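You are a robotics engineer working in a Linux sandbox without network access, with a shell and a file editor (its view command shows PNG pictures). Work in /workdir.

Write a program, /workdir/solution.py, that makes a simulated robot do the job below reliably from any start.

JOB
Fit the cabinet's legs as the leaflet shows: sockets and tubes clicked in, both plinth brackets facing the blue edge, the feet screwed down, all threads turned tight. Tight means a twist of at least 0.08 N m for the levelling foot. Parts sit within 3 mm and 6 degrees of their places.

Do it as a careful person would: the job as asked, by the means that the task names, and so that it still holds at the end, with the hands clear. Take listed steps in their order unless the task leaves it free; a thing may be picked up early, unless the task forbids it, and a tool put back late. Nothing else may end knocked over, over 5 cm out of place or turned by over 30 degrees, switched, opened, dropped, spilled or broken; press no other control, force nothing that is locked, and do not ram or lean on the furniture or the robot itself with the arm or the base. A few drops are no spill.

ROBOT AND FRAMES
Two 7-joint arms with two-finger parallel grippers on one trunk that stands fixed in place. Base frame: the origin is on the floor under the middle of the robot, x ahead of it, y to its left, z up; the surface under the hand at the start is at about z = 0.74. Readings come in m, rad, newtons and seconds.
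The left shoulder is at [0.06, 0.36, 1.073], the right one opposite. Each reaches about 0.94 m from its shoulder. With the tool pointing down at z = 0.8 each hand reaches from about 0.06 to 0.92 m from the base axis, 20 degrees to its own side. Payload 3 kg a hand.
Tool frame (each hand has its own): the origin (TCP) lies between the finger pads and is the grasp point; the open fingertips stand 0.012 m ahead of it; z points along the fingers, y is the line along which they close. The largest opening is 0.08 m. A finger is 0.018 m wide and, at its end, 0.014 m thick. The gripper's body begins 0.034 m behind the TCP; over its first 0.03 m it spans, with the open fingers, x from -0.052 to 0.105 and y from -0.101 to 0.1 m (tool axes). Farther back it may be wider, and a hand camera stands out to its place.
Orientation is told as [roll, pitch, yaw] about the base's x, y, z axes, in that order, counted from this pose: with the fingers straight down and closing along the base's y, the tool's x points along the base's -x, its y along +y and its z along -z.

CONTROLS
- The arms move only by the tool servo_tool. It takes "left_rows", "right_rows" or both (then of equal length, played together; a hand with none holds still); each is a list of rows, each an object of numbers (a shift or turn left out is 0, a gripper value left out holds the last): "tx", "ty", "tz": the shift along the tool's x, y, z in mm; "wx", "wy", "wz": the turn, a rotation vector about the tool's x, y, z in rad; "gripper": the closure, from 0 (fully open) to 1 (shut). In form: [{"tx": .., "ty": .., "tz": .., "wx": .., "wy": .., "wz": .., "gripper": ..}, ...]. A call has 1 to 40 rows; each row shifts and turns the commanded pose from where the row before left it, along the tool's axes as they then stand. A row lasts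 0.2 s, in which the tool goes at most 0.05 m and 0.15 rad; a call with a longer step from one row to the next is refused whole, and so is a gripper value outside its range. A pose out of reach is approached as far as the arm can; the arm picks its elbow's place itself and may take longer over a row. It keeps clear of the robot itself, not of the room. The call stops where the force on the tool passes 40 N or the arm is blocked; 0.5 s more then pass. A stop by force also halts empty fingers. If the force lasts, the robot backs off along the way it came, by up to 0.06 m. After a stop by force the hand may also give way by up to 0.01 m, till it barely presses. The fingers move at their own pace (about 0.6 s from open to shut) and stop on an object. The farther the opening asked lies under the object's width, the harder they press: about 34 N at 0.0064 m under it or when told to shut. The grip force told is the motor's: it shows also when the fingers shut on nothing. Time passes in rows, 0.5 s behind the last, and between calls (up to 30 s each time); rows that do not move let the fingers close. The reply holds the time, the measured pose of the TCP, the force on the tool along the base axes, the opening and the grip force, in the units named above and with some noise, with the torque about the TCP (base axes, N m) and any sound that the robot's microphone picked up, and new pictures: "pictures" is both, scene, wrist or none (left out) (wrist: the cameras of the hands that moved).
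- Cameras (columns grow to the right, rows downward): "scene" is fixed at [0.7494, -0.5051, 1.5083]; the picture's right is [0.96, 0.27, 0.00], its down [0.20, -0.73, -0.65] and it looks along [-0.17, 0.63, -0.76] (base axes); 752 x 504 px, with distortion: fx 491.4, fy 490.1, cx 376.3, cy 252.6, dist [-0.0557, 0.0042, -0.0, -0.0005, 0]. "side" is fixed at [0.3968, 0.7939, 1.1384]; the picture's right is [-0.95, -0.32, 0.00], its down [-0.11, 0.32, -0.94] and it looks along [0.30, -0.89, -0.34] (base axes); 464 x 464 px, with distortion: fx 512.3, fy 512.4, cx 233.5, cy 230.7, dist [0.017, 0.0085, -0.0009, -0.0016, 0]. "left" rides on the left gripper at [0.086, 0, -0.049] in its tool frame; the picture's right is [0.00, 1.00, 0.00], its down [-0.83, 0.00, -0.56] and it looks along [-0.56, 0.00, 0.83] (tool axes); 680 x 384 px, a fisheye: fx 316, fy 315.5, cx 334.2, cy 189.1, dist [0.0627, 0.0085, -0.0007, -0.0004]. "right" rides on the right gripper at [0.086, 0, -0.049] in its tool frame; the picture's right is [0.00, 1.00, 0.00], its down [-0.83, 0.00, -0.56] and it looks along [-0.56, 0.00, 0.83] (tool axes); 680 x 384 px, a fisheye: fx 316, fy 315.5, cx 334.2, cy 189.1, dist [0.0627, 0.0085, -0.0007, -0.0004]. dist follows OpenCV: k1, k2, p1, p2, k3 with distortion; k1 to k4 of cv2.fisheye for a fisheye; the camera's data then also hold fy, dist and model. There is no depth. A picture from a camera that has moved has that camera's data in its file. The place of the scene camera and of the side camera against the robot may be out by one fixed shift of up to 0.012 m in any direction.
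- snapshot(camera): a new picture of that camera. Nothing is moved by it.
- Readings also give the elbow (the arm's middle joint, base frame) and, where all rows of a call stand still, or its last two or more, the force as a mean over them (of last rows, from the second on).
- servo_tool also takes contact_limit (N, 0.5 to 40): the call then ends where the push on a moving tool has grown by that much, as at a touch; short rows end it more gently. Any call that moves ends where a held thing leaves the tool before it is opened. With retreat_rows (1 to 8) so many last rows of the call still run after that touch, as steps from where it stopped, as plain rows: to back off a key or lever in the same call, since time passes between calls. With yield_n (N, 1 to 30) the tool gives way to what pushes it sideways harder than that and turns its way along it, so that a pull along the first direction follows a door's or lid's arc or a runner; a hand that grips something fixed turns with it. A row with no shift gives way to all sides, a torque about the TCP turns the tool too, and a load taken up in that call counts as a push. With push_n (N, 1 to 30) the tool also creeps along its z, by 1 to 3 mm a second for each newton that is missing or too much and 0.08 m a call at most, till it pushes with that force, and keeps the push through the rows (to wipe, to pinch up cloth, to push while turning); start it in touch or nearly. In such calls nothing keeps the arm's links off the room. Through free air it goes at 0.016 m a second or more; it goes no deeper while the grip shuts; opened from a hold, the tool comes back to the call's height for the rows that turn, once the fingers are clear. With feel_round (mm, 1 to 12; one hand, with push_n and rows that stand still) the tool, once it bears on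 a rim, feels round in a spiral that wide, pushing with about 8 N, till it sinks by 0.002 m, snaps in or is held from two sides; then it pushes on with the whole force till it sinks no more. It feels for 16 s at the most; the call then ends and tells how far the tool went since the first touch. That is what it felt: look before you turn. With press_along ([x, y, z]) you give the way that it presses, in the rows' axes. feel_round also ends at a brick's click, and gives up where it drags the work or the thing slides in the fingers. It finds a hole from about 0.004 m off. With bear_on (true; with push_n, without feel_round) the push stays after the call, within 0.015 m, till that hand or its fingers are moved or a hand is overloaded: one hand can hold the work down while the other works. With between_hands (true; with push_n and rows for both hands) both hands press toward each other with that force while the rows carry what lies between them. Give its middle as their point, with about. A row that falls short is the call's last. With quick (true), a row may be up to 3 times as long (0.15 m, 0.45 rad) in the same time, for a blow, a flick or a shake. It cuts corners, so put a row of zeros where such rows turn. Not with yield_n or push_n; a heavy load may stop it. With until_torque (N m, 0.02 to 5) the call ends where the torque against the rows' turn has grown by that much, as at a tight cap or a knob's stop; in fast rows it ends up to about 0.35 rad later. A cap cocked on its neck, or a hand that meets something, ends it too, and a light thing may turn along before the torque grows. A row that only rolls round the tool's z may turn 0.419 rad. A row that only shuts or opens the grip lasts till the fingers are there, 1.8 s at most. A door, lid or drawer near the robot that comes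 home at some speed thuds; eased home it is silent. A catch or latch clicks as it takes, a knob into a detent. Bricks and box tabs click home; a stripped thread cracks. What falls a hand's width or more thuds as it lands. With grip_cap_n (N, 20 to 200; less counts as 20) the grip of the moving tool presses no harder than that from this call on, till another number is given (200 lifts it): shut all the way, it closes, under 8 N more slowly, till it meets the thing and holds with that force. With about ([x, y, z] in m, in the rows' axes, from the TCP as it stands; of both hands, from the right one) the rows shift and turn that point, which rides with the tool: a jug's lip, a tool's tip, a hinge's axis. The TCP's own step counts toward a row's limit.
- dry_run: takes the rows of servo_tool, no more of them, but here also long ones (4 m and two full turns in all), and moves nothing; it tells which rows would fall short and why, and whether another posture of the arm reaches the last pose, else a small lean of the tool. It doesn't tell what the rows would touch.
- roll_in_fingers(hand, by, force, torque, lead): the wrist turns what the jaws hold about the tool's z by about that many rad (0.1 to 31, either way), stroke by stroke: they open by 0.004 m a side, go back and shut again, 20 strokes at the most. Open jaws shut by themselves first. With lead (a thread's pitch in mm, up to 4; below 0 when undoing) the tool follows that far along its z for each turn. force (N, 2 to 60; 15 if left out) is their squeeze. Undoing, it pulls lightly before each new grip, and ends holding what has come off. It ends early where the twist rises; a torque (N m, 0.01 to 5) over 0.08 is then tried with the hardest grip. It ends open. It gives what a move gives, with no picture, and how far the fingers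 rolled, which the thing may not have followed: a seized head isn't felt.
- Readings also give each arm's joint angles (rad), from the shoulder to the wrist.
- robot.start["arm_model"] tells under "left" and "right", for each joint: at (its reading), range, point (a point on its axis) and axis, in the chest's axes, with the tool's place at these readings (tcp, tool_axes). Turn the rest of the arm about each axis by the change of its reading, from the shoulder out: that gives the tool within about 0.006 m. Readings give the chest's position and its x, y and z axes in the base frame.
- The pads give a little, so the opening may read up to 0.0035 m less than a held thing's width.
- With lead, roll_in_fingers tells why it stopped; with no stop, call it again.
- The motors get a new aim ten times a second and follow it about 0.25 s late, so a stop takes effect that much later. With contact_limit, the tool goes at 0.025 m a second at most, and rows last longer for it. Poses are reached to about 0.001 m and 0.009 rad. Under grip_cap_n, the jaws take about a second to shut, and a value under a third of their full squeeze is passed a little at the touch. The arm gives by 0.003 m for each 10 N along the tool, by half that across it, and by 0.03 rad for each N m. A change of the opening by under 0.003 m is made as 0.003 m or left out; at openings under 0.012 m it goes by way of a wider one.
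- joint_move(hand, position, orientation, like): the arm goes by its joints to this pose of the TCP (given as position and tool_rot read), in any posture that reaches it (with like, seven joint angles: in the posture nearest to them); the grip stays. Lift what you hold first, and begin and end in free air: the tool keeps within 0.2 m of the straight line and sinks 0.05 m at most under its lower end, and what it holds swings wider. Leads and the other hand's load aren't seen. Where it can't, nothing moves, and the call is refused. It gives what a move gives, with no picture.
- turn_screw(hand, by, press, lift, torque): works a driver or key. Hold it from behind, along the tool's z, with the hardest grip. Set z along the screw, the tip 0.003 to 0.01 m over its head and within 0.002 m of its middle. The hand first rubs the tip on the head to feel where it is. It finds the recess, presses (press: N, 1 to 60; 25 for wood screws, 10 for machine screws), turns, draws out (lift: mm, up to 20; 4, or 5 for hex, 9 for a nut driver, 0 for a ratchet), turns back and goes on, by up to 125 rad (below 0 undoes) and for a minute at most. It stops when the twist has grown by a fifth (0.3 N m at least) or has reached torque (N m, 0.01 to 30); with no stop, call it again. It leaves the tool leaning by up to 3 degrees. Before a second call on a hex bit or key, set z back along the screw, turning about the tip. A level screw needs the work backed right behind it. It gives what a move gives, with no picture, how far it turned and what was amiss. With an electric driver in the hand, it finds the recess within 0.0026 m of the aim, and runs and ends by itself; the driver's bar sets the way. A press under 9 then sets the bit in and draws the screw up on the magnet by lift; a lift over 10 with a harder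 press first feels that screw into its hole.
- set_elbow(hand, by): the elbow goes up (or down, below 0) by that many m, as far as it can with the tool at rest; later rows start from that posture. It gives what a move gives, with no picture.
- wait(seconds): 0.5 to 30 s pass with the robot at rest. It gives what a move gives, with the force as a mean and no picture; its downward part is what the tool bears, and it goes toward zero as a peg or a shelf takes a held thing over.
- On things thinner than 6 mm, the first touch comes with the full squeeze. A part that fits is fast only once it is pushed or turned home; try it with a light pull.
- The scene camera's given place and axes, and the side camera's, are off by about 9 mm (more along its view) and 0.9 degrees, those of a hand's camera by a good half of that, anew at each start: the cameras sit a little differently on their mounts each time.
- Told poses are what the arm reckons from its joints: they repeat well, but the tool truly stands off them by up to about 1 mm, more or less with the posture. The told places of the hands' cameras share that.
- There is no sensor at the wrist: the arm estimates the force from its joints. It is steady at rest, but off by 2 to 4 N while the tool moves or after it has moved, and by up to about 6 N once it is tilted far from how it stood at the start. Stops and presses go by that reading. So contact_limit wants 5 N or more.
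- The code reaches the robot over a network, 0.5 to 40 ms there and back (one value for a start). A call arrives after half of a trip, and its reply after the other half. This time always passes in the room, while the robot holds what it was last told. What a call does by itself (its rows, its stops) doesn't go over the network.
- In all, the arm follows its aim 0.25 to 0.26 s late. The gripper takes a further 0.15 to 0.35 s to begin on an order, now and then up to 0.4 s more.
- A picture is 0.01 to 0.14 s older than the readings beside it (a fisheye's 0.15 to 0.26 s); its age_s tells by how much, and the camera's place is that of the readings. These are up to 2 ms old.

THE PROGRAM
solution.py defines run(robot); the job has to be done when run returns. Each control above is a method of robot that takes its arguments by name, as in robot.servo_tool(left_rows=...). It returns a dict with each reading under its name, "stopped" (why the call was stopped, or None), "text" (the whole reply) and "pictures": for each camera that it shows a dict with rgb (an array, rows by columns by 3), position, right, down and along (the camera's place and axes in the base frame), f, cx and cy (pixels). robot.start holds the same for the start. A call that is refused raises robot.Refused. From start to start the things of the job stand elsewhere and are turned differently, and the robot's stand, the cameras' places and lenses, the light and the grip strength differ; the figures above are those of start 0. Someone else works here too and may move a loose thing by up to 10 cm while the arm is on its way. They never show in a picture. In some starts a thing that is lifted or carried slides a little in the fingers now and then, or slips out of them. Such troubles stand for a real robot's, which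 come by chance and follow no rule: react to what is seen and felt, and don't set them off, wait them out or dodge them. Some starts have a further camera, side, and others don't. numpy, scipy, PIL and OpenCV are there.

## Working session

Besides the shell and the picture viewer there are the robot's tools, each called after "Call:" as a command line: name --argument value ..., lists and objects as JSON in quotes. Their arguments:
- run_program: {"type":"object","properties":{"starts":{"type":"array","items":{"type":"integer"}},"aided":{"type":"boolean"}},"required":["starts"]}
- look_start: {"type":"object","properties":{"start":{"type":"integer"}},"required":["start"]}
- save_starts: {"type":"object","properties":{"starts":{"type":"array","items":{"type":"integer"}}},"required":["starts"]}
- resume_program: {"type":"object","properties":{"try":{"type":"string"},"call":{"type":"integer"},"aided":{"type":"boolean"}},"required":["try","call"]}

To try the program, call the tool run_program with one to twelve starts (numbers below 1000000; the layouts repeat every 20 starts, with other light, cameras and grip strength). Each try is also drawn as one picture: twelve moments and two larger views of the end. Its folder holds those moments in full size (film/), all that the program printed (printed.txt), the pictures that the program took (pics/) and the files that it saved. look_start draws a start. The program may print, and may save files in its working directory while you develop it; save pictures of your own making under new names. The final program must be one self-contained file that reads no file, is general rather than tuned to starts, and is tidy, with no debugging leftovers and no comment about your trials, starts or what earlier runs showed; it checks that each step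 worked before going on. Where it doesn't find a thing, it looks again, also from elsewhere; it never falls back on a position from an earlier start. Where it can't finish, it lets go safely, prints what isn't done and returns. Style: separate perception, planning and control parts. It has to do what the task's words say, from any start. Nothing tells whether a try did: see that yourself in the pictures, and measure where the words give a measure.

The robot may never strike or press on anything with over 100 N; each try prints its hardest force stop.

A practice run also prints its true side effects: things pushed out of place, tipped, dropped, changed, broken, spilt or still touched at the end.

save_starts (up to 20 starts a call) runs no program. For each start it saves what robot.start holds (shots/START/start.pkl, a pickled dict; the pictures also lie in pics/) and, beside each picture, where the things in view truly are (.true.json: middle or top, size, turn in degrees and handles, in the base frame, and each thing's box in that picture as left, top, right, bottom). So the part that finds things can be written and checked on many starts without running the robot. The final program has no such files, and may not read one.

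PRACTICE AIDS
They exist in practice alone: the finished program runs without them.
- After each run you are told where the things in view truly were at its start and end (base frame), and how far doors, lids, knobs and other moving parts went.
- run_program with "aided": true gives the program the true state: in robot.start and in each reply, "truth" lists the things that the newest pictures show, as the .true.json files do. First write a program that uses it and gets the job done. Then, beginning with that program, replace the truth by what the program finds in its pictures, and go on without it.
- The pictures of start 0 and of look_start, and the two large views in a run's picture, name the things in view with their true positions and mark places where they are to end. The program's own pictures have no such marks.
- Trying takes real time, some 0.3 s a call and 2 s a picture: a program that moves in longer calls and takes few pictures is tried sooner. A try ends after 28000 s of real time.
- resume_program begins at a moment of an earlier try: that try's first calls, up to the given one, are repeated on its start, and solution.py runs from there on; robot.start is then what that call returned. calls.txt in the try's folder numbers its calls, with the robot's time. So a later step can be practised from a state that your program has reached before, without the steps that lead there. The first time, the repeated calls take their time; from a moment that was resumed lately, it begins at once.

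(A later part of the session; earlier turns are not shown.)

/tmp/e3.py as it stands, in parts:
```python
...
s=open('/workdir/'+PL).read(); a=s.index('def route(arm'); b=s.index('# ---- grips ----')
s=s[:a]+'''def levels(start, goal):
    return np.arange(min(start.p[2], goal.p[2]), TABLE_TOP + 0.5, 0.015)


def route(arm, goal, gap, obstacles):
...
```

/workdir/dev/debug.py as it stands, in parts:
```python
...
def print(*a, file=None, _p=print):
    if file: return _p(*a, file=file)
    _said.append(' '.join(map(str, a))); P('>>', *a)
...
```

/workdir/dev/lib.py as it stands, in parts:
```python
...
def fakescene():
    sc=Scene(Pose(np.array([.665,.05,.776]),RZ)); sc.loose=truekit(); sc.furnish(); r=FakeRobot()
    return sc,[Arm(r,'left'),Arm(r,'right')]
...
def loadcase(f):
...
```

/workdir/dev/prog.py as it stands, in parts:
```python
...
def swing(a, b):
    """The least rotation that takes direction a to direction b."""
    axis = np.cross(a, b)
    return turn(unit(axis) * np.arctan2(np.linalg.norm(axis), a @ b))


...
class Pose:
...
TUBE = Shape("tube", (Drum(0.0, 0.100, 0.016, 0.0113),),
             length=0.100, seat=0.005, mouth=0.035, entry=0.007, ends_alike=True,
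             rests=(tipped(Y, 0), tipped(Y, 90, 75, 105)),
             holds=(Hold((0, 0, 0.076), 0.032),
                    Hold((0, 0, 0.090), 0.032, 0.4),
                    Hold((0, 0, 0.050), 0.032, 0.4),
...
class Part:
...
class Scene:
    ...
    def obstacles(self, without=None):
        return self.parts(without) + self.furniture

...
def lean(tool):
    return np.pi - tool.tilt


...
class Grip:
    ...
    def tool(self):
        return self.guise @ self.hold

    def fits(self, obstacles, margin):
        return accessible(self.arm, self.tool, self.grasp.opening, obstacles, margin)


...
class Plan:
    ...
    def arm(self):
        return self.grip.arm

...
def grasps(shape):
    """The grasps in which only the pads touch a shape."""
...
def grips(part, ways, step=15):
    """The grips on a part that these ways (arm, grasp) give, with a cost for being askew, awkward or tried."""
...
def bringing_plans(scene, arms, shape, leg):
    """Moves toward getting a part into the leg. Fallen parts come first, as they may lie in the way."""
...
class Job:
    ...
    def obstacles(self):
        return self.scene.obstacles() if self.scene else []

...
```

View /tmp/ends.png

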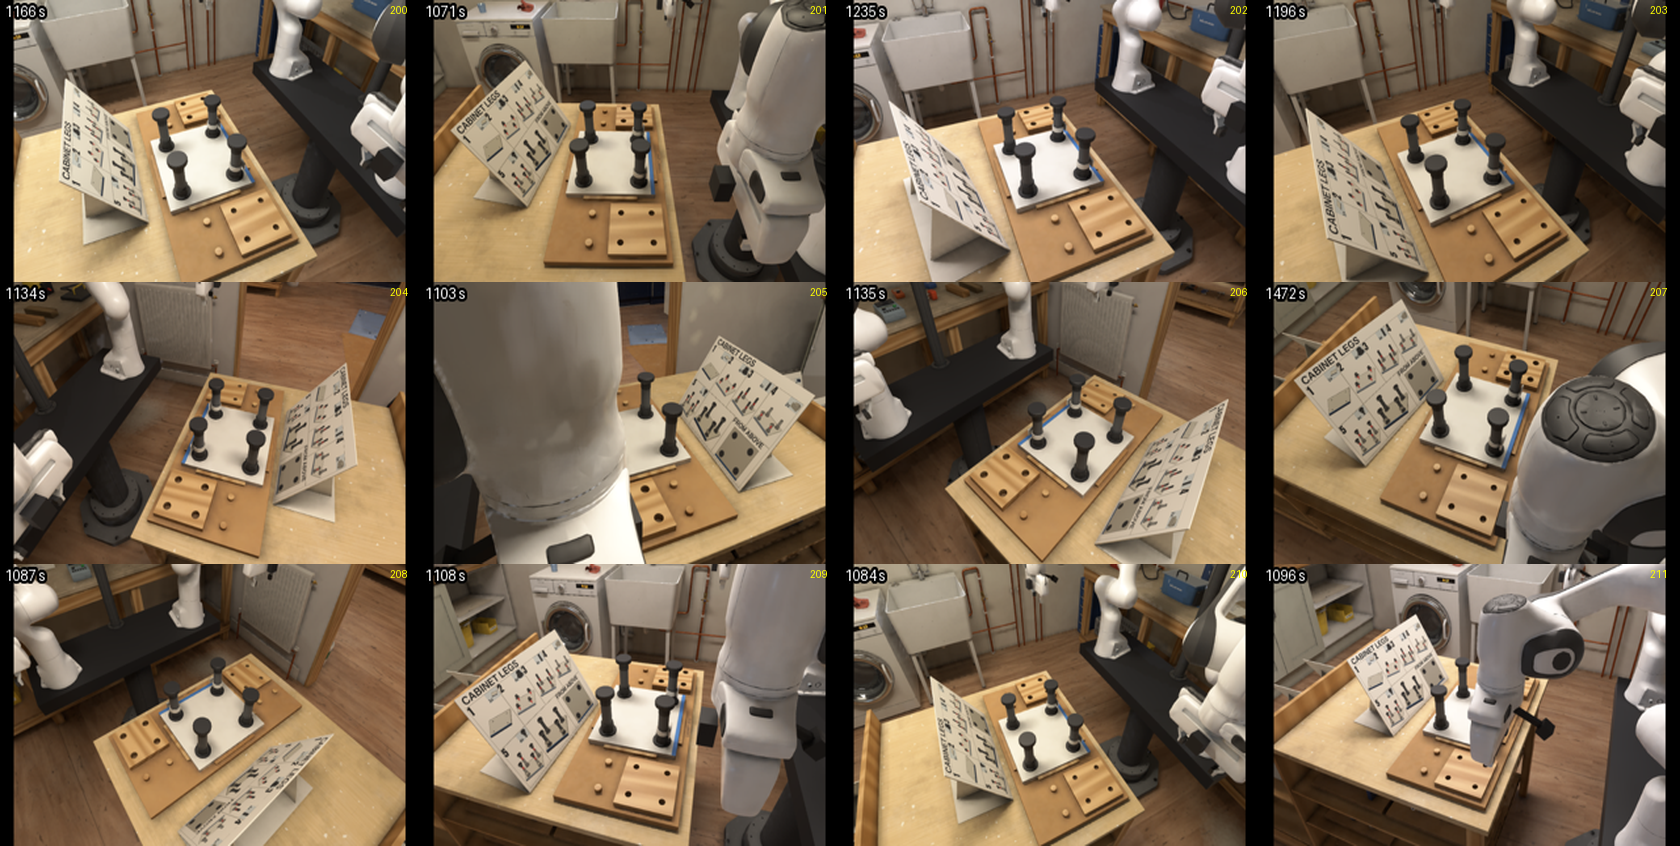

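```bash
cd /workdir && cat dev/lib.py | head -90; echo ------; cat dev/mc2.py
```

```text
import sys,glob,json,os,time,pickle
src=''.join(open(f).read() for f in sorted(glob.glob('/workdir/src/[1-9]_*.py')))
open('/workdir/dev/prog.py','w').write(src)
sys.path.insert(0,'/workdir/dev')
from prog import *
from cam import show
np.set_printoptions(precision=2,suppress=True,linewidth=170)
CAM=Pose(np.array([.086,0,-.049]),np.array([[0,1,0],[-.8290,0,-.5592],[-.5592,0,.8290]]).T)
ID=Pose(np.zeros(3))
def loadv(f,corr=ID,gap=0.08):
    f=f[:-4] if f.endswith('.png') else f
    d=json.load(open(f+'.json')); d['rgb']=cv2.imread(f+'.png')[:,:,::-1].copy()
    v=View(d,ID,gap,corr); return View(d,v.told@CAM.inverse(),gap,corr)
RZ=turn(np.pi*Z)
def truekit():
    P=[Part(SOCKET,Pose(np.array([x,y,.760]))) for x in(.54,.63) for y in(.263,.353)]
    P+=[Part(TUBE,Pose(np.array([.715,y,.758]))) for y in(.263,.353,-.163,-.253)]
    P+=[Part(BRACKET,Pose(np.array([.7900,y,.758]),RZ)) for y in(.308,-.208)]
    P+=[Part(FOOT,Pose(np.array([x,y,.758]))) for x in(.54,.63) for y in(-.163,-.253)]
    return P
def draw(v,parts,others=None,s=2,g=0.7,crop=None):
    im=cv2.resize((255*(v.raw/255.)**g).astype(np.uint8),None,fx=s,fy=s,interpolation=cv2.INTER_CUBIC)
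    for p in parts:
        pts,px,n,sg,ol=contour(p,v,parts if others is None else others)
        if not len(px): continue
        o,st=nearest_edges(v.channel(p.shape),px,n,sg,2)
        for q,a,b in zip(px,o,st):
            c=(0,255,0) if abs(a)<1.3 and b>0.03 else (255,0,0)
            cv2.circle(im,tuple(np.round(((q+.5)*s-.5)*16).astype(int)),14,c,-1,cv2.LINE_AA,4)
    if crop is not None:
        c=(v.project(crop[0])*s).astype(int); h=crop[1]*s
        im=np.pad(im,((h,h),(h,h),(0,0)))[max(c[1],0):max(c[1],0)+2*h,max(c[0],0):max(c[0],0)+2*h]
    return im
import re
def runcal(R):
    out={}
    for side,l in zip(('left','right'),[l for l in open(R+'/log.txt') if 'calibrate' in l]):
        fs=sorted(glob.glob(R+f'/pics/*_{side}.png')); n=int(l.split()[1])
        V=[loadv(f) for f in fs[1:1+n]]
        out[side]=calibrate(V,find_panel(loadv(fs[0])) or Pose(np.array([.665,.05,.776]),RZ))+(V,)
    return out
def piclog(R):
    """[(file, log line, following lines)]"""
    fs=sorted(glob.glob(R+'/pics/*.png'),key=lambda f:int(os.path.basename(f).split('_')[0])); fs=[f for f in fs if '/000_' not in f and 'scene' not in f]
    L=open(R+'/log.txt').read().split('\n'); idx=[i for i,l in enumerate(L) if l.rstrip().endswith('PIC')]
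    assert len(fs)==len(idx),(len(fs),len(idx))
    return [(f,L[i],L[i+1:i+16]) for f,i in zip(fs,idx)]
def gapof(l): return float(re.search(r'g=([0-9.]+)',l)[1])/1e3
class FakeRobot:
    class Refused(Exception): pass
    def __init__(s,n=0): s.start=pickle.load(open(f'/workdir/shots/{n}/start.pkl','rb'))
def fakescene():
    sc=Scene(Pose(np.array([.665,.05,.776]),RZ)); sc.loose=truekit(); sc.furnish(); r=FakeRobot()
    return sc,[Arm(r,'left'),Arm(r,'right')]
SH={s.name:s for s in KIT}
def loadcase(f):
    c=pickle.load(open(f,'rb')); V=[]
    for raw,p,R,tp,tR,foc,cen,bend in c['views']:
        V.append(View(dict(rgb=raw,position=p,right=R[:,0],down=R[:,1],along=R[:,2],f=foc[0],fy=foc[1],cx=cen[0],cy=cen[1],dist=bend),Pose(tp,tR),.08,ID))
    panel=Pose(*c['panel'][1:]); sc=Scene(panel); sc.loose=[p.at(p.pose.shifted(panel.p-[.665,.05,.776])) for p in truekit()]; sc.furnish()
    sc.loose=[]
    for n,p,R in c['known']:
        part=Part(SH[n],Pose(p,R)); leg=[l for l in sc.legs if np.linalg.norm(sc.place(part.shape,l).p-p)<.003]
        if leg: leg[0].fitted.append(part.shape)
        else: sc.loose.append(part)
    return V,sc,c
------
from mc import *
COM={'socket':(0,0,.022),'tube':(0,0,.05),'bracket':(.009,0,.0095),'foot':(0,0,.054)}
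def sdf(obs,P): return np.min([o.distance(P) for o in obs],axis=0)
def fall(sc,shape,xy,R,rng,z=.95):
    pts=np.vstack([s.skin(0.005) for s in shape.solids])-COM[shape.name]; rad=np.sqrt((pts**2).sum(1).mean())
    c=np.r_[xy,z]; allo=[o for o in sc.obstacles()]
    for _ in range(30):
        d=sdf(allo,c+pts@R.T).min()
        if d<.0003: break
        c=c-d*Z
    mu=rng.uniform(.05,.35); hist=[]
    for it in range(400):
        obs=[o for o in allo if o.distance(c)<.09]
        c0,R0=c,R; c=c-.0012*Z
        for k in range(12):
            r=pts@R.T; d=sdf(obs,c+r) if obs else np.ones(1)
            i=np.argsort(d)[:6]; i=i[d[i]<-1e-4]
            if not len(i): break
            P=c+r[i]; n=unit(np.stack([sdf(obs,P+1e-4*e)-sdf(obs,P-1e-4*e) for e in np.eye(3)],1))
            Jm=np.hstack([n,np.cross(r[i],n)/rad])
            from scipy.optimize import nnls
            A=np.linalg.cholesky(Jm@Jm.T+1e-3*np.eye(len(i))); lam=nnls(A.T,np.linalg.solve(A,-d[i]))[0]; v=Jm.T@lam
            c=c+v[:3]; R=turn(v[3:]/rad)@R
        hist.append(c[2])
        if c[2]<.72: return None
        if len(hist)>12 and hist[-12]-hist[-1]<11*.0012*mu*mu*.3: break
    return Part(shape,Pose(c-R@COM[shape.name],R))
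def make(shape,seed):
    rng=np.random.default_rng(seed); sc,arms,leg,home=stage(shape,rng)
    while True:
        s=rng.random()*.14; xy=home.pose.p[:2]+s*unit(leg.base[:2]-home.pose.p[:2])+rng.normal(size=2)*.03
        if not(.5<xy[0]<.82 and -.29<xy[1]<.39): continue
        p=fall(sc,shape,xy,Rotation.random(random_state=rng.integers(1e9)).as_matrix(),rng)
        if p and p.middle[2]<.815: return sc,arms,leg,p
def trial2(shape,seed):
    f=f'/tmp/mc_{shape.name}_{seed}.pkl'
    if os.path.exists(f):
        sc,arms,leg,_=stage(shape,np.random.default_rng(seed)); p=Part(shape,Pose(*pickle.load(open(f,'rb'))))
    else:
        sc,arms,leg,p=make(shape,seed); pickle.dump((p.pose.p,p.pose.R),open(f,'wb'))
    sc.loose.append(p); t=time.time()
    story=['%d@%d,%d,%d h%d'%(np.degrees(p.pose.tilt),*(p.middle*1e3),np.degrees(heading(p.pose.axis)))]; ok=False
    for k in range(8):
        pl=next(prog.bringing_plans(sc,arms,shape,leg),None)
        if not pl: story.append('NONE'); break
        if isinstance(pl,Push):
            sh=pl.track[2].p-pl.track[1].p-.005*pl.along; story.append('PUSH %s gap %d lean %d'%((sh[:2]*1e3).round(),pl.gap*1e3,np.degrees(lean(pl.track[0])))); sc.loose.remove(p)
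            p=fall(sc,shape,p.pose(np.array(COM[shape.name]))[:2]+sh[:2],p.pose.R,np.random.default_rng(0),p.pose(np.array(COM[shape.name]))[2]+.003); sc.loose.append(p); continue
        q=pl.grip.part
        if pl.enters: story.append('FIT'); ok=True; break
        story.append('%s %s w%d %d>%d t%d'%('set' if q is p else 'CLEAR '+q.shape.name,pl.grip.arm.side[0],pl.grip.grasp.width*1e3,np.degrees(lean(pl.grip.tool)),np.degrees(lean(pl.goal@pl.grip.hold)),np.degrees(pl.goal.tilt)))
        q.pose=drop(sc,q.shape,q.at(pl.goal).middle[:2],pl.goal.R).pose
    return ok,k,f"{shape.name} {seed} {leg.name} {', '.join(story)} {time.time()-t:.0f}s"
if __name__=='__main__':
    for shape in KIT:
        if shape.name[0] not in sys.argv[1]: continue
        R=[]
        for s in (range(int(sys.argv[2])) if len(sys.argv)==3 else map(int,sys.argv[2:])):
            R.append(r:=trial2(shape,s))
            if not r[0] or 'CLEAR' in r[2] or 'PUSH' in r[2] or os.environ.get('V'): print(r[2],flush=True)
        print('==',shape.name,sum(r[0] for r in R),'of',len(R),'moves',np.bincount([r[1] for r in R if r[0]]),flush=True)
```

```bash
cd /workdir/dev && cat mc.py | head -40; cat > t43.py <<'EOF'
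from lib import *
import prog
V,sc,c=loadcase('/workdir/runs/032_start142/case06.pkl')
_,arms=fakescene()
print([(p.shape.name,(p.middle*1e3).round()) for p in sc.loose],[[s.name for s in l.fitted] for l in sc.legs])
tube=Part(TUBE,Pose(np.array([.6898,-.2558,.7733]),swing(Z,Y))); sc.loose.append(tube)
leg=[l for l in sc.legs if l.due is TUBE][0]; print(leg.name,leg.base)
obs=sc.obstacles(tube)
G=grips(tube,product(arms,grasps(TUBE)))
print(len(G))
from collections import Counter
cnt=Counter()
for g in G:
    bad=tuple(f"{o.shape.name}@{(o.pose.p[:2]*1e3).round().astype(int)}" for o in obs if not g.fits([o],.004))
    cnt[bad]+=1
    if len(bad)<=1: print(g.arm.side,'hold',(g.hold.p*1e3).round(),'lean',round(np.degrees(lean(g.tool))),'close dir',g.tool.R[:,1].round(2),bad)
for k,v in sorted(cnt.items(),key=lambda kv:len(kv[0]))[:20]: print(v,k)
t=time.time(); print(next(bringing_plans(sc,arms,TUBE,leg),None),time.time()-t)
EOF
timeout 500 python3 t43.py 2>&1 | cut -c1-220 | tail -60
```

```text
from lib import *
import prog
def rests(shape):
    """stable orientations from the convex hull"""
    from scipy.spatial import ConvexHull
    pts=np.vstack([s.skin(0.004) for s in shape.solids]); H=ConvexHull(pts)
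    com={'socket':(0,0,.022),'tube':(0,0,.05),'bracket':(.009,0,.0095),'foot':(0,0,.054)}[shape.name]
    return H,np.array(com)
_H={}
def settle(shape,R):
    if shape not in _H: _H[shape]=rests(shape)
    H,com=_H[shape]; V=H.points[H.vertices]-com
    d=-R[2]; h=lambda d:(V@d).max(); rng=np.random.default_rng(0)
    for st in [.04]*60+[.01]*20+[.003]*10:
        c=unit(d+st*unit(rng.normal(size=(24,3)))); hs=(V@c.T).max(0)
        if hs.min()<h(d)-1e-6: d=c[hs.argmin()]
    return swing(R@d,-Z)@R
def drop(sc,shape,xy,R):
    R=settle(shape,R); p=Part(shape,Pose(np.r_[xy,.85]-R@(shape.length/2*Z),R))
    for _ in range(40):
        d=min(f.distance(p.points).min() for f in sc.furniture)
        if d<.0002: break
        p.pose=p.pose.shifted(-d*Z)
    return p
def stage(shape,rng):
    sc,arms=fakescene(); order=list(KIT); k=order.index(shape)
    for s in order[:k]:
        sc.loose=[p for p in sc.loose if p.shape is not s]
        for l in sc.legs:
            if s in l.needs: l.fitted.append(s)
    legs=[l for l in sc.legs if shape in l.needs]; rng.shuffle(legs)
    own=[p for p in sc.loose if p.shape is shape]; rng.shuffle(own)
    for l in legs[1:]: l.fitted.append(shape)
    sc.loose=[p for p in sc.loose if p.shape is not shape]
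    return sc,arms,legs[0],own[0]
def trial(shape,seed,verbose=False):
    rng=np.random.default_rng(seed); sc,arms,leg,home=stage(shape,rng)
    while True:
        s=rng.random()**2; xy=(1-s)*home.pose.p[:2]+s*leg.base[:2]+rng.normal(size=2)*.035
        if not(.5<xy[0]<.82 and -.29<xy[1]<.39): continue
[('foot', array([ 631., -164.,  796.])), ('foot', array([ 541., -164.,  797.])), ('foot', array([ 631., -254.,  796.])), ('foot', array([ 541., -254.,  796.])), ('bracket', array([ 791., -209.,  769.])), ('bracket', arra
leg 2 [0.58 0.15 0.78]
559
10 ('foot@[ 631 -254]', 'wood@[ 586 -209]')
4 ('foot@[ 631 -164]', 'wood@[ 586 -209]')
2 ('bracket@[ 791 -209]', 'wood@[666  49]')
2 ('foot@[ 631 -164]', 'foot@[ 541 -164]', 'wood@[ 586 -209]')
13 ('foot@[ 631 -164]', 'wood@[ 586 -209]', 'wood@[ 716 -164]')
7 ('foot@[ 631 -254]', 'wood@[666  49]', 'wood@[ 586 -209]')
27 ('foot@[ 631 -254]', 'wood@[ 586 -209]', 'wood@[ 716 -254]')
44 ('foot@[ 631 -164]', 'foot@[ 631 -254]', 'wood@[ 586 -209]')
6 ('foot@[ 631 -164]', 'wood@[666  49]', 'wood@[ 586 -209]')
2 ('foot@[ 631 -254]', 'bracket@[ 791 -209]', 'wood@[666  49]')
1 ('foot@[ 631 -254]', 'foot@[ 541 -254]', 'wood@[ 586 -209]')
3 ('foot@[ 631 -164]', 'foot@[ 541 -164]', 'wood@[666  49]', 'wood@[ 586 -209]')
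13 ('foot@[ 631 -164]', 'foot@[ 631 -254]', 'wood@[ 586 -209]', 'wood@[ 716 -164]')
10 ('foot@[ 631 -164]', 'foot@[ 631 -254]', 'wood@[ 586 -209]', 'wood@[ 716 -254]')
8 ('foot@[ 631 -164]', 'wood@[666  49]', 'wood@[ 586 -209]', 'wood@[ 716 -164]')
15 ('foot@[ 631 -254]', 'bracket@[ 791 -209]', 'wood@[666  49]', 'wood@[ 586 -209]')
20 ('foot@[ 631 -254]', 'wood@[666  49]', 'wood@[ 586 -209]', 'wood@[ 716 -254]')
6 ('foot@[ 631 -254]', 'foot@[ 541 -254]', 'wood@[666  49]', 'wood@[ 586 -209]')
2 ('foot@[ 631 -254]', 'wood@[666  49]', 'wood@[1026   49]', 'wood@[ 586 -209]')
3 ('foot@[ 631 -254]', 'wood@[1026   49]', 'wood@[ 586 -209]', 'wood@[ 716 -254]')
None 1.4066016674041748
```

```bash
cd /workdir && cmp solution.py runs/033_start200/solution.py && echo same
```

```text
same
```

Call:
run_program --starts '[212,213,214,215,216,217,218,219,220,221,222,223]' --aided false

```text
start 212: the program ran to its end; ended at 1127 s after 328 calls; force stops 0; side effects: none; picture: runs/035_start212/film.png
truly, at the start (base frame, m): plinth bracket middle [0.788, 0.308, 0.77], turned -90.0 degrees; plinth bracket middle [0.788, -0.208, 0.77], turned -90.0 degrees; leg socket middle [0.54, 0.263, 0.783], turned -90.0 degrees; leg socket middle [0.63, 0.263, 0.783], turned -90.0 degrees; leg socket middle [0.54, 0.353, 0.783], turned -90.0 degrees; leg socket middle [0.63, 0.353, 0.783], turned -90.0 degrees; leg tube middle [0.715, 0.263, 0.808], turned -90.0 degrees; leg tube middle [0.715, 0.353, 0.808], turned -90.0 degrees; leg tube middle [0.715, -0.163, 0.808], turned -90.0 degrees; leg tube middle [0.715, -0.253, 0.808], turned -90.0 degrees; levelling foot middle [0.54, -0.163, 0.796], turned -90.0 degrees; levelling foot middle [0.63, -0.163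, 0.796], turned -90.0 degrees; levelling foot middle [0.54, -0.253, 0.796], turned -90.0 degrees; levelling foot middle [0.63, -0.253, 0.796], turned -90.0 degrees; cabinet floor panel middle [0.665, 0.05, 0.767], turned -90.0 degrees; cabinet legs board middle [0.66, 0.05, 0.76], turned -90.0 degrees
truly, at the end (base frame, m): plinth bracket middle [0.573, 0.151, 0.823], turned -93.0 degrees; plinth bracket middle [0.572, -0.049, 0.823], turned -90.0 degrees; leg socket middle [0.754, -0.05, 0.787], turned -90.0 degrees; leg socket middle [0.574, -0.05, 0.788], turned -150.0 degrees; leg socket middle [0.574, 0.15, 0.788], turned -89.0 degrees; leg socket middle [0.754, 0.15, 0.787], turned -105.0 degrees; leg tube middle [0.754, 0.15, 0.831], turned -91.0 degrees; leg tube middle [0.574, 0.15, 0.831], turned -90.0 degrees; leg tube middle [0.754, -0.05, 0.831], turned -89.0 degrees; leg tube middle [0.574, -0.05, 0.831], turned -89.0 degrees; levelling foot middle [0.754, 0.15, 0.885], turned -73.0 degrees; levelling foot middle [0.754, -0.05, 0.885], turned -76.0 degrees; levelling foot middle [0.574, -0.05, 0.885], turned -83.0 degrees; levelling foot middle [0.574, 0.15, 0.885], turned -85.0 degrees
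All four legs are fitted.

start 213: the program ran to its end; ended at 1097 s after 297 calls; force stops 1, the hardest at 40 N; side effects: none; picture: runs/035_start213/film.png
truly, at the start (base frame, m): plinth bracket middle [0.788, 0.308, 0.77], turned -90.0 degrees; plinth bracket middle [0.788, -0.208, 0.77], turned -90.0 degrees; leg socket middle [0.54, 0.263, 0.783], turned -90.0 degrees; leg socket middle [0.63, 0.263, 0.783], turned -90.0 degrees; leg socket middle [0.54, 0.353, 0.783], turned -90.0 degrees; leg socket middle [0.63, 0.353, 0.783], turned -90.0 degrees; leg tube middle [0.715, 0.263, 0.808], turned -90.0 degrees; leg tube middle [0.715, 0.353, 0.808], turned -90.0 degrees; leg tube middle [0.715, -0.163, 0.808], turned -90.0 degrees; leg tube middle [0.715, -0.253, 0.808], turned -90.0 degrees; levelling foot middle [0.54, -0.163, 0.796], turned -90.0 degrees; levelling foot middle [0.63, -0.163, 0.796], turned -90.0 degrees; levelling foot middle [0.54, -0.253, 0.796], turned -90.0 degrees; levelling foot middle [0.63, -0.253, 0.796], turned -90.0 degrees; cabinet floor panel middle [0.665, 0.05, 0.767], turned -90.0 degrees; cabinet legs board middle [0.66, 0.05, 0.76], turned -90.0 degrees
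truly, at the end (base frame, m): plinth bracket middle [0.572, 0.15, 0.823], turned -89.0 degrees; plinth bracket middle [0.572, -0.049, 0.823], turned -88.0 degrees; leg socket middle [0.754, -0.05, 0.788], turned -90.0 degrees; leg socket middle [0.574, -0.05, 0.788], turned -151.0 degrees; leg socket middle [0.575, 0.15, 0.788], turned -90.0 degrees; leg socket middle [0.755, 0.15, 0.788], turned -106.0 degrees; leg tube middle [0.755, 0.15, 0.831], turned -91.0 degrees; leg tube middle [0.575, 0.15, 0.831], turned -89.0 degrees; leg tube middle [0.754, -0.05, 0.831], turned -88.0 degrees; leg tube middle [0.574, -0.05, 0.831], turned -87.0 degrees; levelling foot middle [0.755, 0.15, 0.885], turned -76.0 degrees; levelling foot middle [0.754, -0.05, 0.885], turned -74.0 degrees; levelling foot middle [0.574, -0.05, 0.885], turned -84.0 degrees; levelling foot middle [0.575, 0.15, 0.885], turned -86.0 degrees
All four legs are fitted.

start 214: the program ran to its end; ended at 1115 s after 327 calls; force stops 1, the hardest at 40 N; side effects: none; picture: runs/035_start214/film.png
truly, at the start (base frame, m): plinth bracket middle [0.788, 0.308, 0.77], turned -90.0 degrees; plinth bracket middle [0.788, -0.208, 0.77], turned -90.0 degrees; leg socket middle [0.54, 0.263, 0.783], turned -90.0 degrees; leg socket middle [0.63, 0.263, 0.783], turned -90.0 degrees; leg socket middle [0.54, 0.353, 0.783], turned -90.0 degrees; leg socket middle [0.63, 0.353, 0.783], turned -90.0 degrees; leg tube middle [0.715, 0.263, 0.808], turned -90.0 degrees; leg tube middle [0.715, 0.353, 0.808], turned -90.0 degrees; leg tube middle [0.715, -0.163, 0.808], turned -90.0 degrees; leg tube middle [0.715, -0.253, 0.808], turned -90.0 degrees; levelling foot middle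 [0.54, -0.163, 0.796], turned -90.0 degrees; levelling foot middle [0.63, -0.163, 0.796], turned -90.0 degrees; levelling foot middle [0.54, -0.253, 0.796], turned -90.0 degrees; levelling foot middle [0.63, -0.253, 0.796], turned -90.0 degrees; cabinet floor panel middle [0.665, 0.05, 0.767], turned -90.0 degrees; cabinet legs board middle [0.66, 0.05, 0.76], turned -90.0 degrees
truly, at the end (base frame, m): plinth bracket middle [0.574, 0.149, 0.823], turned -91.0 degrees; plinth bracket middle [0.572, -0.051, 0.823], turned -89.0 degrees; leg socket middle [0.754, -0.051, 0.788], turned -89.0 degrees; leg socket middle [0.574, -0.05, 0.788], turned -150.0 degrees; leg socket middle [0.575, 0.15, 0.788], turned -90.0 degrees; leg socket middle [0.755, 0.149, 0.788], turned -105.0 degrees; leg tube middle [0.755, 0.149, 0.831], turned -91.0 degrees; leg tube middle [0.575, 0.15, 0.831], turned -89.0 degrees; leg tube middle [0.754, -0.051, 0.831], turned -89.0 degrees; leg tube middle [0.574, -0.05, 0.831], turned -86.0 degrees; levelling foot middle [0.755, 0.149, 0.885], turned -73.0 degrees; levelling foot middle [0.754, -0.051, 0.885], turned -72.0 degrees; levelling foot middle [0.574, -0.05, 0.885], turned -88.0 degrees; levelling foot middle [0.575, 0.15, 0.885], turned -88.0 degrees
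All four legs are fitted.

start 215: the program ran to its end; ended at 1102 s after 305 calls; force stops 1, the hardest at 40 N; side effects: none; picture: runs/035_start215/film.png
truly, at the start (base frame, m): plinth bracket middle [0.788, 0.308, 0.77], turned -90.0 degrees; plinth bracket middle [0.788, -0.208, 0.77], turned -90.0 degrees; leg socket middle [0.54, 0.263, 0.783], turned -90.0 degrees; leg socket middle [0.63, 0.263, 0.783], turned -90.0 degrees; leg socket middle [0.54, 0.353, 0.783], turned -90.0 degrees; leg socket middle [0.63, 0.353, 0.783], turned -90.0 degrees; leg tube middle [0.715, 0.263, 0.808], turned -90.0 degrees; leg tube middle [0.715, 0.353, 0.808], turned -90.0 degrees; leg tube middle [0.715, -0.163, 0.808], turned -90.0 degrees; leg tube middle [0.715, -0.253, 0.808], turned -90.0 degrees; levelling foot middle [0.54, -0.163, 0.796], turned -90.0 degrees; levelling foot middle [0.63, -0.163, 0.796], turned -90.0 degrees; levelling foot middle [0.54, -0.253, 0.796], turned -90.0 degrees; levelling foot middle [0.63, -0.253, 0.796], turned -90.0 degrees; cabinet floor panel middle [0.665, 0.05, 0.767], turned -90.0 degrees; cabinet legs board middle [0.66, 0.05, 0.76], turned -90.0 degrees
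truly, at the end (base frame, m): plinth bracket middle [0.573, 0.151, 0.823], turned -88.0 degrees; plinth bracket middle [0.572, -0.05, 0.823], turned -90.0 degrees; leg socket middle [0.755, -0.05, 0.788], turned -90.0 degrees; leg socket middle [0.575, -0.05, 0.788], turned -150.0 degrees; leg socket middle [0.575, 0.15, 0.788], turned -90.0 degrees; leg socket middle [0.755, 0.15, 0.788], turned -108.0 degrees; leg tube middle [0.755, 0.15, 0.831], turned -88.0 degrees; leg tube middle [0.575, 0.15, 0.831], turned -90.0 degrees; leg tube middle [0.755, -0.05, 0.831], turned -88.0 degrees; leg tube middle [0.575, -0.05, 0.831], turned -86.0 degrees; levelling foot middle [0.755, 0.15, 0.885], turned -73.0 degrees; levelling foot middle [0.755, -0.05, 0.885], turned -73.0 degrees; levelling foot middle [0.575, -0.05, 0.885], turned -87.0 degrees; levelling foot middle [0.575, 0.15, 0.885], turned -88.0 degrees
All four legs are fitted.

start 216: the program ran to its end; ended at 1086 s after 312 calls; force stops 0; side effects: none; picture: runs/035_start216/film.png
truly, at the start (base frame, m): plinth bracket middle [0.788, 0.308, 0.77], turned -90.0 degrees; plinth bracket middle [0.788, -0.208, 0.77], turned -90.0 degrees; leg socket middle [0.54, 0.263, 0.783], turned -90.0 degrees; leg socket middle [0.63, 0.263, 0.783], turned -90.0 degrees; leg socket middle [0.54, 0.353, 0.783], turned -90.0 degrees; leg socket middle [0.63, 0.353, 0.783], turned -90.0 degrees; leg tube middle [0.715, 0.263, 0.808], turned -90.0 degrees; leg tube middle [0.715, 0.353, 0.808], turned -90.0 degrees; leg tube middle [0.715, -0.163, 0.808], turned -90.0 degrees; leg tube middle [0.715, -0.253, 0.808], turned -90.0 degrees; levelling foot middle [0.54, -0.163, 0.796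], turned -90.0 degrees; levelling foot middle [0.63, -0.163, 0.796], turned -90.0 degrees; levelling foot middle [0.54, -0.253, 0.796], turned -90.0 degrees; levelling foot middle [0.63, -0.253, 0.796], turned -90.0 degrees; cabinet floor panel middle [0.665, 0.05, 0.767], turned -90.0 degrees; cabinet legs board middle [0.66, 0.05, 0.76], turned -90.0 degrees
truly, at the end (base frame, m): plinth bracket middle [0.573, 0.15, 0.823], turned -91.0 degrees; plinth bracket middle [0.573, -0.05, 0.823], turned -90.0 degrees; leg socket middle [0.755, -0.05, 0.788], turned -90.0 degrees; leg socket middle [0.575, -0.05, 0.788], turned -151.0 degrees; leg socket middle [0.575, 0.15, 0.788], turned -90.0 degrees; leg socket middle [0.756, 0.15, 0.788], turned -105.0 degrees; leg tube middle [0.756, 0.15, 0.831], turned -90.0 degrees; leg tube middle [0.576, 0.15, 0.831], turned -92.0 degrees; leg tube middle [0.755, -0.05, 0.831], turned -89.0 degrees; leg tube middle [0.575, -0.05, 0.831], turned -88.0 degrees; levelling foot middle [0.756, 0.15, 0.885], turned -75.0 degrees; levelling foot middle [0.755, -0.05, 0.885], turned -72.0 degrees; levelling foot middle [0.575, -0.05, 0.885], turned -87.0 degrees; levelling foot middle [0.576, 0.15, 0.885], turned -87.0 degrees
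All four legs are fitted.

start 217: the program ran to its end; ended at 1141 s after 316 calls; force stops 0; side effects: none; picture: runs/035_start217/film.png
truly, at the start (base frame, m): plinth bracket middle [0.788, 0.308, 0.77], turned -90.0 degrees; plinth bracket middle [0.788, -0.208, 0.77], turned -90.0 degrees; leg socket middle [0.54, 0.263, 0.783], turned -90.0 degrees; leg socket middle [0.63, 0.263, 0.783], turned -90.0 degrees; leg socket middle [0.54, 0.353, 0.783], turned -90.0 degrees; leg socket middle [0.63, 0.353, 0.783], turned -90.0 degrees; leg tube middle [0.715, 0.263, 0.808], turned -90.0 degrees; leg tube middle [0.715, 0.353, 0.808], turned -90.0 degrees; leg tube middle [0.715, -0.163, 0.808], turned -90.0 degrees; leg tube middle [0.715, -0.253, 0.808], turned -90.0 degrees; levelling foot middle [0.54, -0.163, 0.796], turned -90.0 degrees; levelling foot middle [0.63, -0.163, 0.796], turned -90.0 degrees; levelling foot middle [0.54, -0.253, 0.796], turned -90.0 degrees; levelling foot middle [0.63, -0.253, 0.796], turned -90.0 degrees; cabinet floor panel middle [0.665, 0.05, 0.767], turned -90.0 degrees; cabinet legs board middle [0.66, 0.05, 0.76], turned -90.0 degrees
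truly, at the end (base frame, m): plinth bracket middle [0.572, 0.15, 0.823], turned -91.0 degrees; plinth bracket middle [0.572, -0.05, 0.823], turned -88.0 degrees; leg socket middle [0.754, -0.05, 0.788], turned -89.0 degrees; leg socket middle [0.574, -0.05, 0.788], turned -149.0 degrees; leg socket middle [0.574, 0.15, 0.788], turned -91.0 degrees; leg socket middle [0.754, 0.15, 0.788], turned -105.0 degrees; leg tube middle [0.754, 0.15, 0.831], turned -92.0 degrees; leg tube middle [0.574, 0.15, 0.831], turned -90.0 degrees; leg tube middle [0.754, -0.05, 0.831], turned -86.0 degrees; leg tube middle [0.574, -0.05, 0.831], turned -85.0 degrees; levelling foot middle [0.754, 0.15, 0.885], turned -74.0 degrees; levelling foot middle [0.754, -0.05, 0.885], turned -75.0 degrees; levelling foot middle [0.574, -0.05, 0.885], turned -85.0 degrees; levelling foot middle [0.574, 0.15, 0.885], turned -87.0 degrees
bracket on leg 2: the bracket is not where it was
All four legs are fitted.

start 218: the program ran to its end; ended at 1289 s after 411 calls; force stops 1, the hardest at 40 N; side effects: none; picture: runs/035_start218/film.png
truly, at the start (base frame, m): plinth bracket middle [0.788, 0.308, 0.77], turned -90.0 degrees; plinth bracket middle [0.788, -0.208, 0.77], turned -90.0 degrees; leg socket middle [0.54, 0.263, 0.783], turned -90.0 degrees; leg socket middle [0.63, 0.263, 0.783], turned -90.0 degrees; leg socket middle [0.54, 0.353, 0.783], turned -90.0 degrees; leg socket middle [0.63, 0.353, 0.783], turned -90.0 degrees; leg tube middle [0.715, 0.263, 0.808], turned -90.0 degrees; leg tube middle [0.715, 0.353, 0.808], turned -90.0 degrees; leg tube middle [0.715, -0.163, 0.808], turned -90.0 degrees; leg tube middle [0.715, -0.253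, 0.808], turned -90.0 degrees; levelling foot middle [0.54, -0.163, 0.796], turned -90.0 degrees; levelling foot middle [0.63, -0.163, 0.796], turned -90.0 degrees; levelling foot middle [0.54, -0.253, 0.796], turned -90.0 degrees; levelling foot middle [0.63, -0.253, 0.796], turned -90.0 degrees; cabinet floor panel middle [0.665, 0.05, 0.767], turned -90.0 degrees; cabinet legs board middle [0.66, 0.05, 0.76], turned -90.0 degrees
truly, at the end (base frame, m): plinth bracket middle [0.573, 0.151, 0.823], turned -90.0 degrees; plinth bracket middle [0.572, -0.05, 0.823], turned -90.0 degrees; leg socket middle [0.754, -0.05, 0.788], turned -90.0 degrees; leg socket middle [0.574, -0.05, 0.787], turned -150.0 degrees; leg socket middle [0.575, 0.15, 0.788], turned -90.0 degrees; leg socket middle [0.755, 0.15, 0.788], turned -105.0 degrees; leg tube middle [0.755, 0.15, 0.831], turned -91.0 degrees; leg tube middle [0.575, 0.15, 0.831], turned -88.0 degrees; leg tube middle [0.754, -0.05, 0.831], turned -89.0 degrees; leg tube middle [0.574, -0.05, 0.831], turned -86.0 degrees; levelling foot middle [0.755, 0.15, 0.885], turned -75.0 degrees; levelling foot middle [0.754, -0.05, 0.885], turned -72.0 degrees; levelling foot middle [0.574, -0.05, 0.885], turned -82.0 degrees; levelling foot middle [0.575, 0.15, 0.885], turned -87.0 degrees
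socket on leg 2: the part slipped out of the fingers
foot on leg 1: the part slipped out of the fingers
All four legs are fitted.

start 219: the program ran to its end; ended at 1168 s after 342 calls; force stops 1, the hardest at 40 N; side effects: none; picture: runs/035_start219/film.png
truly, at the start (base frame, m): plinth bracket middle [0.788, 0.308, 0.77], turned -90.0 degrees; plinth bracket middle [0.788, -0.208, 0.77], turned -90.0 degrees; leg socket middle [0.54, 0.263, 0.783], turned -90.0 degrees; leg socket middle [0.63, 0.263, 0.783], turned -90.0 degrees; leg socket middle [0.54, 0.353, 0.783], turned -90.0 degrees; leg socket middle [0.63, 0.353, 0.783], turned -90.0 degrees; leg tube middle [0.715, 0.263, 0.808], turned -90.0 degrees; leg tube middle [0.715, 0.353, 0.808], turned -90.0 degrees; leg tube middle [0.715, -0.163, 0.808], turned -90.0 degrees; leg tube middle [0.715, -0.253, 0.808], turned -90.0 degrees; levelling foot middle [0.54, -0.163, 0.796], turned -90.0 degrees; levelling foot middle [0.63, -0.163, 0.796], turned -90.0 degrees; levelling foot middle [0.54, -0.253, 0.796], turned -90.0 degrees; levelling foot middle [0.63, -0.253, 0.796], turned -90.0 degrees; cabinet floor panel middle [0.665, 0.05, 0.767], turned -90.0 degrees; cabinet legs board middle [0.66, 0.05, 0.76], turned -90.0 degrees
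truly, at the end (base frame, m): plinth bracket middle [0.574, 0.15, 0.823], turned -90.0 degrees; plinth bracket middle [0.572, -0.049, 0.823], turned -92.0 degrees; leg socket middle [0.754, -0.05, 0.787], turned -90.0 degrees; leg socket middle [0.574, -0.049, 0.788], turned -150.0 degrees; leg socket middle [0.575, 0.151, 0.788], turned -90.0 degrees; leg socket middle [0.755, 0.15, 0.788], turned -105.0 degrees; leg tube middle [0.755, 0.15, 0.831], turned -93.0 degrees; leg tube middle [0.575, 0.151, 0.831], turned -91.0 degrees; leg tube middle [0.754, -0.05, 0.831], turned -90.0 degrees; leg tube middle [0.574, -0.049, 0.831], turned -86.0 degrees; levelling foot middle [0.755, 0.15, 0.885], turned -76.0 degrees; levelling foot middle [0.754, -0.05, 0.885], turned -80.0 degrees; levelling foot middle [0.574, -0.049, 0.885], turned -85.0 degrees; levelling foot middle [0.575, 0.151, 0.885], turned -88.0 degrees
All four legs are fitted.

start 220: the program ran to its end; ended at 1128 s after 315 calls; force stops 0; side effects: none; picture: runs/035_start220/film.png
truly, at the start (base frame, m): plinth bracket middle [0.788, 0.308, 0.77], turned -90.0 degrees; plinth bracket middle [0.788, -0.208, 0.77], turned -90.0 degrees; leg socket middle [0.54, 0.263, 0.783], turned -90.0 degrees; leg socket middle [0.63, 0.263, 0.783], turned -90.0 degrees; leg socket middle [0.54, 0.353, 0.783], turned -90.0 degrees; leg socket middle [0.63, 0.353, 0.783], turned -90.0 degrees; leg tube middle [0.715, 0.263, 0.808], turned -90.0 degrees; leg tube middle [0.715, 0.353, 0.808], turned -90.0 degrees; leg tube middle [0.715, -0.163, 0.808], turned -90.0 degrees; leg tube middle [0.715, -0.253, 0.808], turned -90.0 degrees; levelling foot middle [0.54, -0.163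, 0.796], turned -90.0 degrees; levelling foot middle [0.63, -0.163, 0.796], turned -90.0 degrees; levelling foot middle [0.54, -0.253, 0.796], turned -90.0 degrees; levelling foot middle [0.63, -0.253, 0.796], turned -90.0 degrees; cabinet floor panel middle [0.665, 0.05, 0.767], turned -90.0 degrees; cabinet legs board middle [0.66, 0.05, 0.76], turned -90.0 degrees
truly, at the end (base frame, m): plinth bracket middle [0.573, 0.15, 0.823], turned -90.0 degrees; plinth bracket middle [0.572, -0.05, 0.823], turned -88.0 degrees; leg socket middle [0.754, -0.051, 0.788], turned -89.0 degrees; leg socket middle [0.574, -0.05, 0.788], turned -149.0 degrees; leg socket middle [0.575, 0.15, 0.788], turned -91.0 degrees; leg socket middle [0.755, 0.149, 0.788], turned -104.0 degrees; leg tube middle [0.755, 0.149, 0.831], turned -90.0 degrees; leg tube middle [0.575, 0.15, 0.831], turned -90.0 degrees; leg tube middle [0.754, -0.051, 0.831], turned -86.0 degrees; leg tube middle [0.574, -0.05, 0.831], turned -87.0 degrees; levelling foot middle [0.755, 0.149, 0.885], turned -71.0 degrees; levelling foot middle [0.754, -0.051, 0.885], turned -72.0 degrees; levelling foot middle [0.574, -0.05, 0.885], turned -89.0 degrees; levelling foot middle [0.575, 0.15, 0.885], turned -89.0 degrees
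All four legs are fitted.

start 221: the program ran to its end; ended at 1087 s after 310 calls; force stops 3, the hardest at 40 N; side effects: none; picture: runs/035_start221/film.png
truly, at the start (base frame, m): plinth bracket middle [0.788, 0.308, 0.77], turned -90.0 degrees; plinth bracket middle [0.788, -0.208, 0.77], turned -90.0 degrees; leg socket middle [0.54, 0.263, 0.783], turned -90.0 degrees; leg socket middle [0.63, 0.263, 0.783], turned -90.0 degrees; leg socket middle [0.54, 0.353, 0.783], turned -90.0 degrees; leg socket middle [0.63, 0.353, 0.783], turned -90.0 degrees; leg tube middle [0.715, 0.263, 0.808], turned -90.0 degrees; leg tube middle [0.715, 0.353, 0.808], turned -90.0 degrees; leg tube middle [0.715, -0.163, 0.808], turned -90.0 degrees; leg tube middle [0.715, -0.253, 0.808], turned -90.0 degrees; levelling foot middle [0.54, -0.163, 0.796], turned -90.0 degrees; levelling foot middle [0.63, -0.163, 0.796], turned -90.0 degrees; levelling foot middle [0.54, -0.253, 0.796], turned -90.0 degrees; levelling foot middle [0.63, -0.253, 0.796], turned -90.0 degrees; cabinet floor panel middle [0.665, 0.05, 0.767], turned -90.0 degrees; cabinet legs board middle [0.66, 0.05, 0.76], turned -90.0 degrees
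truly, at the end (base frame, m): plinth bracket middle [0.574, 0.15, 0.823], turned -89.0 degrees; plinth bracket middle [0.573, -0.049, 0.823], turned -90.0 degrees; leg socket middle [0.754, -0.051, 0.787], turned -91.0 degrees; leg socket middle [0.574, -0.049, 0.788], turned -151.0 degrees; leg socket middle [0.576, 0.15, 0.787], turned -90.0 degrees; leg socket middle [0.756, 0.149, 0.788], turned -106.0 degrees; leg tube middle [0.756, 0.149, 0.831], turned -92.0 degrees; leg tube middle [0.576, 0.15, 0.831], turned -90.0 degrees; leg tube middle [0.754, -0.051, 0.831], turned -90.0 degrees; leg tube middle [0.574, -0.05, 0.831], turned -85.0 degrees; levelling foot middle [0.756, 0.149, 0.885], turned -75.0 degrees; levelling foot middle [0.754, -0.051, 0.885], turned -74.0 degrees; levelling foot middle [0.574, -0.05, 0.885], turned -87.0 degrees; levelling foot middle [0.576, 0.15, 0.885], turned -87.0 degrees
All four legs are fitted.

start 222: the program ran to its end; ended at 1167 s after 322 calls; force stops 0; side effects: none; picture: runs/035_start222/film.png
truly, at the start (base frame, m): plinth bracket middle [0.788, 0.308, 0.77], turned -90.0 degrees; plinth bracket middle [0.788, -0.208, 0.77], turned -90.0 degrees; leg socket middle [0.54, 0.263, 0.783], turned -90.0 degrees; leg socket middle [0.63, 0.263, 0.783], turned -90.0 degrees; leg socket middle [0.54, 0.353, 0.783], turned -90.0 degrees; leg socket middle [0.63, 0.353, 0.783], turned -90.0 degrees; leg tube middle [0.715, 0.263, 0.808], turned -90.0 degrees; leg tube middle [0.715, 0.353, 0.808], turned -90.0 degrees; leg tube middle [0.715, -0.163, 0.808], turned -90.0 degrees; leg tube middle [0.715, -0.253, 0.808], turned -90.0 degrees; levelling foot middle [0.54, -0.163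, 0.796], turned -90.0 degrees; levelling foot middle [0.63, -0.163, 0.796], turned -90.0 degrees; levelling foot middle [0.54, -0.253, 0.796], turned -90.0 degrees; levelling foot middle [0.63, -0.253, 0.796], turned -90.0 degrees; cabinet floor panel middle [0.665, 0.05, 0.767], turned -90.0 degrees; cabinet legs board middle [0.66, 0.05, 0.76], turned -90.0 degrees
truly, at the end (base frame, m): plinth bracket middle [0.573, 0.15, 0.823], turned -91.0 degrees; plinth bracket middle [0.572, -0.049, 0.823], turned -91.0 degrees; leg socket middle [0.754, -0.05, 0.788], turned -91.0 degrees; leg socket middle [0.574, -0.049, 0.788], turned -150.0 degrees; leg socket middle [0.575, 0.151, 0.788], turned -90.0 degrees; leg socket middle [0.755, 0.15, 0.788], turned -105.0 degrees; leg tube middle [0.755, 0.15, 0.831], turned -92.0 degrees; leg tube middle [0.575, 0.151, 0.831], turned -89.0 degrees; leg tube middle [0.754, -0.05, 0.831], turned -88.0 degrees; leg tube middle [0.574, -0.049, 0.831], turned -85.0 degrees; levelling foot middle [0.755, 0.15, 0.885], turned -71.0 degrees; levelling foot middle [0.754, -0.05, 0.885], turned -75.0 degrees; levelling foot middle [0.574, -0.049, 0.885], turned -81.0 degrees; levelling foot middle [0.575, 0.151, 0.885], turned -87.0 degrees
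foot on leg 1: the part slipped out of the fingers
All four legs are fitted.

start 223: the program ran to its end; ended at 1119 s after 311 calls; force stops 1, the hardest at 40 N; side effects: none; picture: runs/035_start223/film.png
truly, at the start (base frame, m): plinth bracket middle [0.788, 0.308, 0.77], turned -90.0 degrees; plinth bracket middle [0.788, -0.208, 0.77], turned -90.0 degrees; leg socket middle [0.54, 0.263, 0.783], turned -90.0 degrees; leg socket middle [0.63, 0.263, 0.783], turned -90.0 degrees; leg socket middle [0.54, 0.353, 0.783], turned -90.0 degrees; leg socket middle [0.63, 0.353, 0.783], turned -90.0 degrees; leg tube middle [0.715, 0.263, 0.808], turned -90.0 degrees; leg tube middle [0.715, 0.353, 0.808], turned -90.0 degrees; leg tube middle [0.715, -0.163, 0.808], turned -90.0 degrees; leg tube middle [0.715, -0.253, 0.808], turned -90.0 degrees; levelling foot middle [0.54, -0.163, 0.796], turned -90.0 degrees; levelling foot middle [0.63, -0.163, 0.796], turned -90.0 degrees; levelling foot middle [0.54, -0.253, 0.796], turned -90.0 degrees; levelling foot middle [0.63, -0.253, 0.796], turned -90.0 degrees; cabinet floor panel middle [0.665, 0.05, 0.767], turned -90.0 degrees; cabinet legs board middle [0.66, 0.05, 0.76], turned -90.0 degrees
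truly, at the end (base frame, m): plinth bracket middle [0.572, 0.151, 0.823], turned -89.0 degrees; plinth bracket middle [0.572, -0.049, 0.823], turned -90.0 degrees; leg socket middle [0.754, -0.05, 0.788], turned -90.0 degrees; leg socket middle [0.574, -0.05, 0.788], turned -150.0 degrees; leg socket middle [0.575, 0.15, 0.788], turned -89.0 degrees; leg socket middle [0.755, 0.15, 0.788], turned -105.0 degrees; leg tube middle [0.755, 0.15, 0.831], turned -92.0 degrees; leg tube middle [0.575, 0.15, 0.831], turned -88.0 degrees; leg tube middle [0.754, -0.05, 0.831], turned -90.0 degrees; leg tube middle [0.574, -0.05, 0.831], turned -85.0 degrees; levelling foot middle [0.755, 0.15, 0.885], turned -74.0 degrees; levelling foot middle [0.754, -0.05, 0.885], turned -74.0 degrees; levelling foot middle [0.574, -0.05, 0.885], turned -88.0 degrees; levelling foot middle [0.575, 0.15, 0.885], turned -86.0 degrees
All four legs are fitted.
```

```bash
cd /workdir && cmp solution.py runs/035_start223/solution.py && cmp solution.py runs/033_start200/solution.py && echo "final file = tested file"
echo "tries with slips:"; grep -c "slipped out" runs/03[35]_start2*/printed.txt | grep -v ":0"
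echo "total slips: $(cat runs/03[35]_start2*/printed.txt | grep -c 'slipped out')"
echo "other messages:"; grep -v -e "slipped out" -e "All four legs" runs/03[35]_start2*/printed.txt
echo "finished: $(cat runs/03[35]_start2*/printed.txt | grep -c 'All four legs')"
python3 - <<'EOF'
from PIL import Image, ImageDraw
W,H=420,282
sheet=Image.new("RGB",(W*4,H*3))
for i,s in enumerate(range(212,224)):
    im=Image.open(f"runs/035_start{s}/film.png").convert("RGB").crop((960,400,1280,600)).resize((W,H),Image.LANCZOS)
    ImageDraw.Draw(im).text((W-30,4),str(s),fill="yellow")
    sheet.paste(im,((i%4)*W,(i//4)*H))
sheet.save("/tmp/ends2.png")
EOF
```

```text
final file = tested file
tries with slips:
runs/033_start200/printed.txt:2
runs/033_start202/printed.txt:2
runs/033_start203/printed.txt:1
runs/033_start207/printed.txt:3
runs/035_start218/printed.txt:2
runs/035_start222/printed.txt:1
total slips: 11
other messages:
runs/033_start202/printed.txt:The socket goes back: the left arm fell short of its goal
runs/033_start202/printed.txt:socket on leg 2: the left arm fell short of its goal
runs/033_start207/printed.txt:foot on leg 4: no hold: the fingers press with 39 N, 18 mm apart
runs/033_start207/printed.txt:foot on leg 4: no hold: the fingers press with 40 N, 18 mm apart
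runs/033_start207/printed.txt:foot on leg 4: the foot is not seen on leg 4
runs/035_start217/printed.txt:bracket on leg 2: the bracket is not where it was
finished: 24
```

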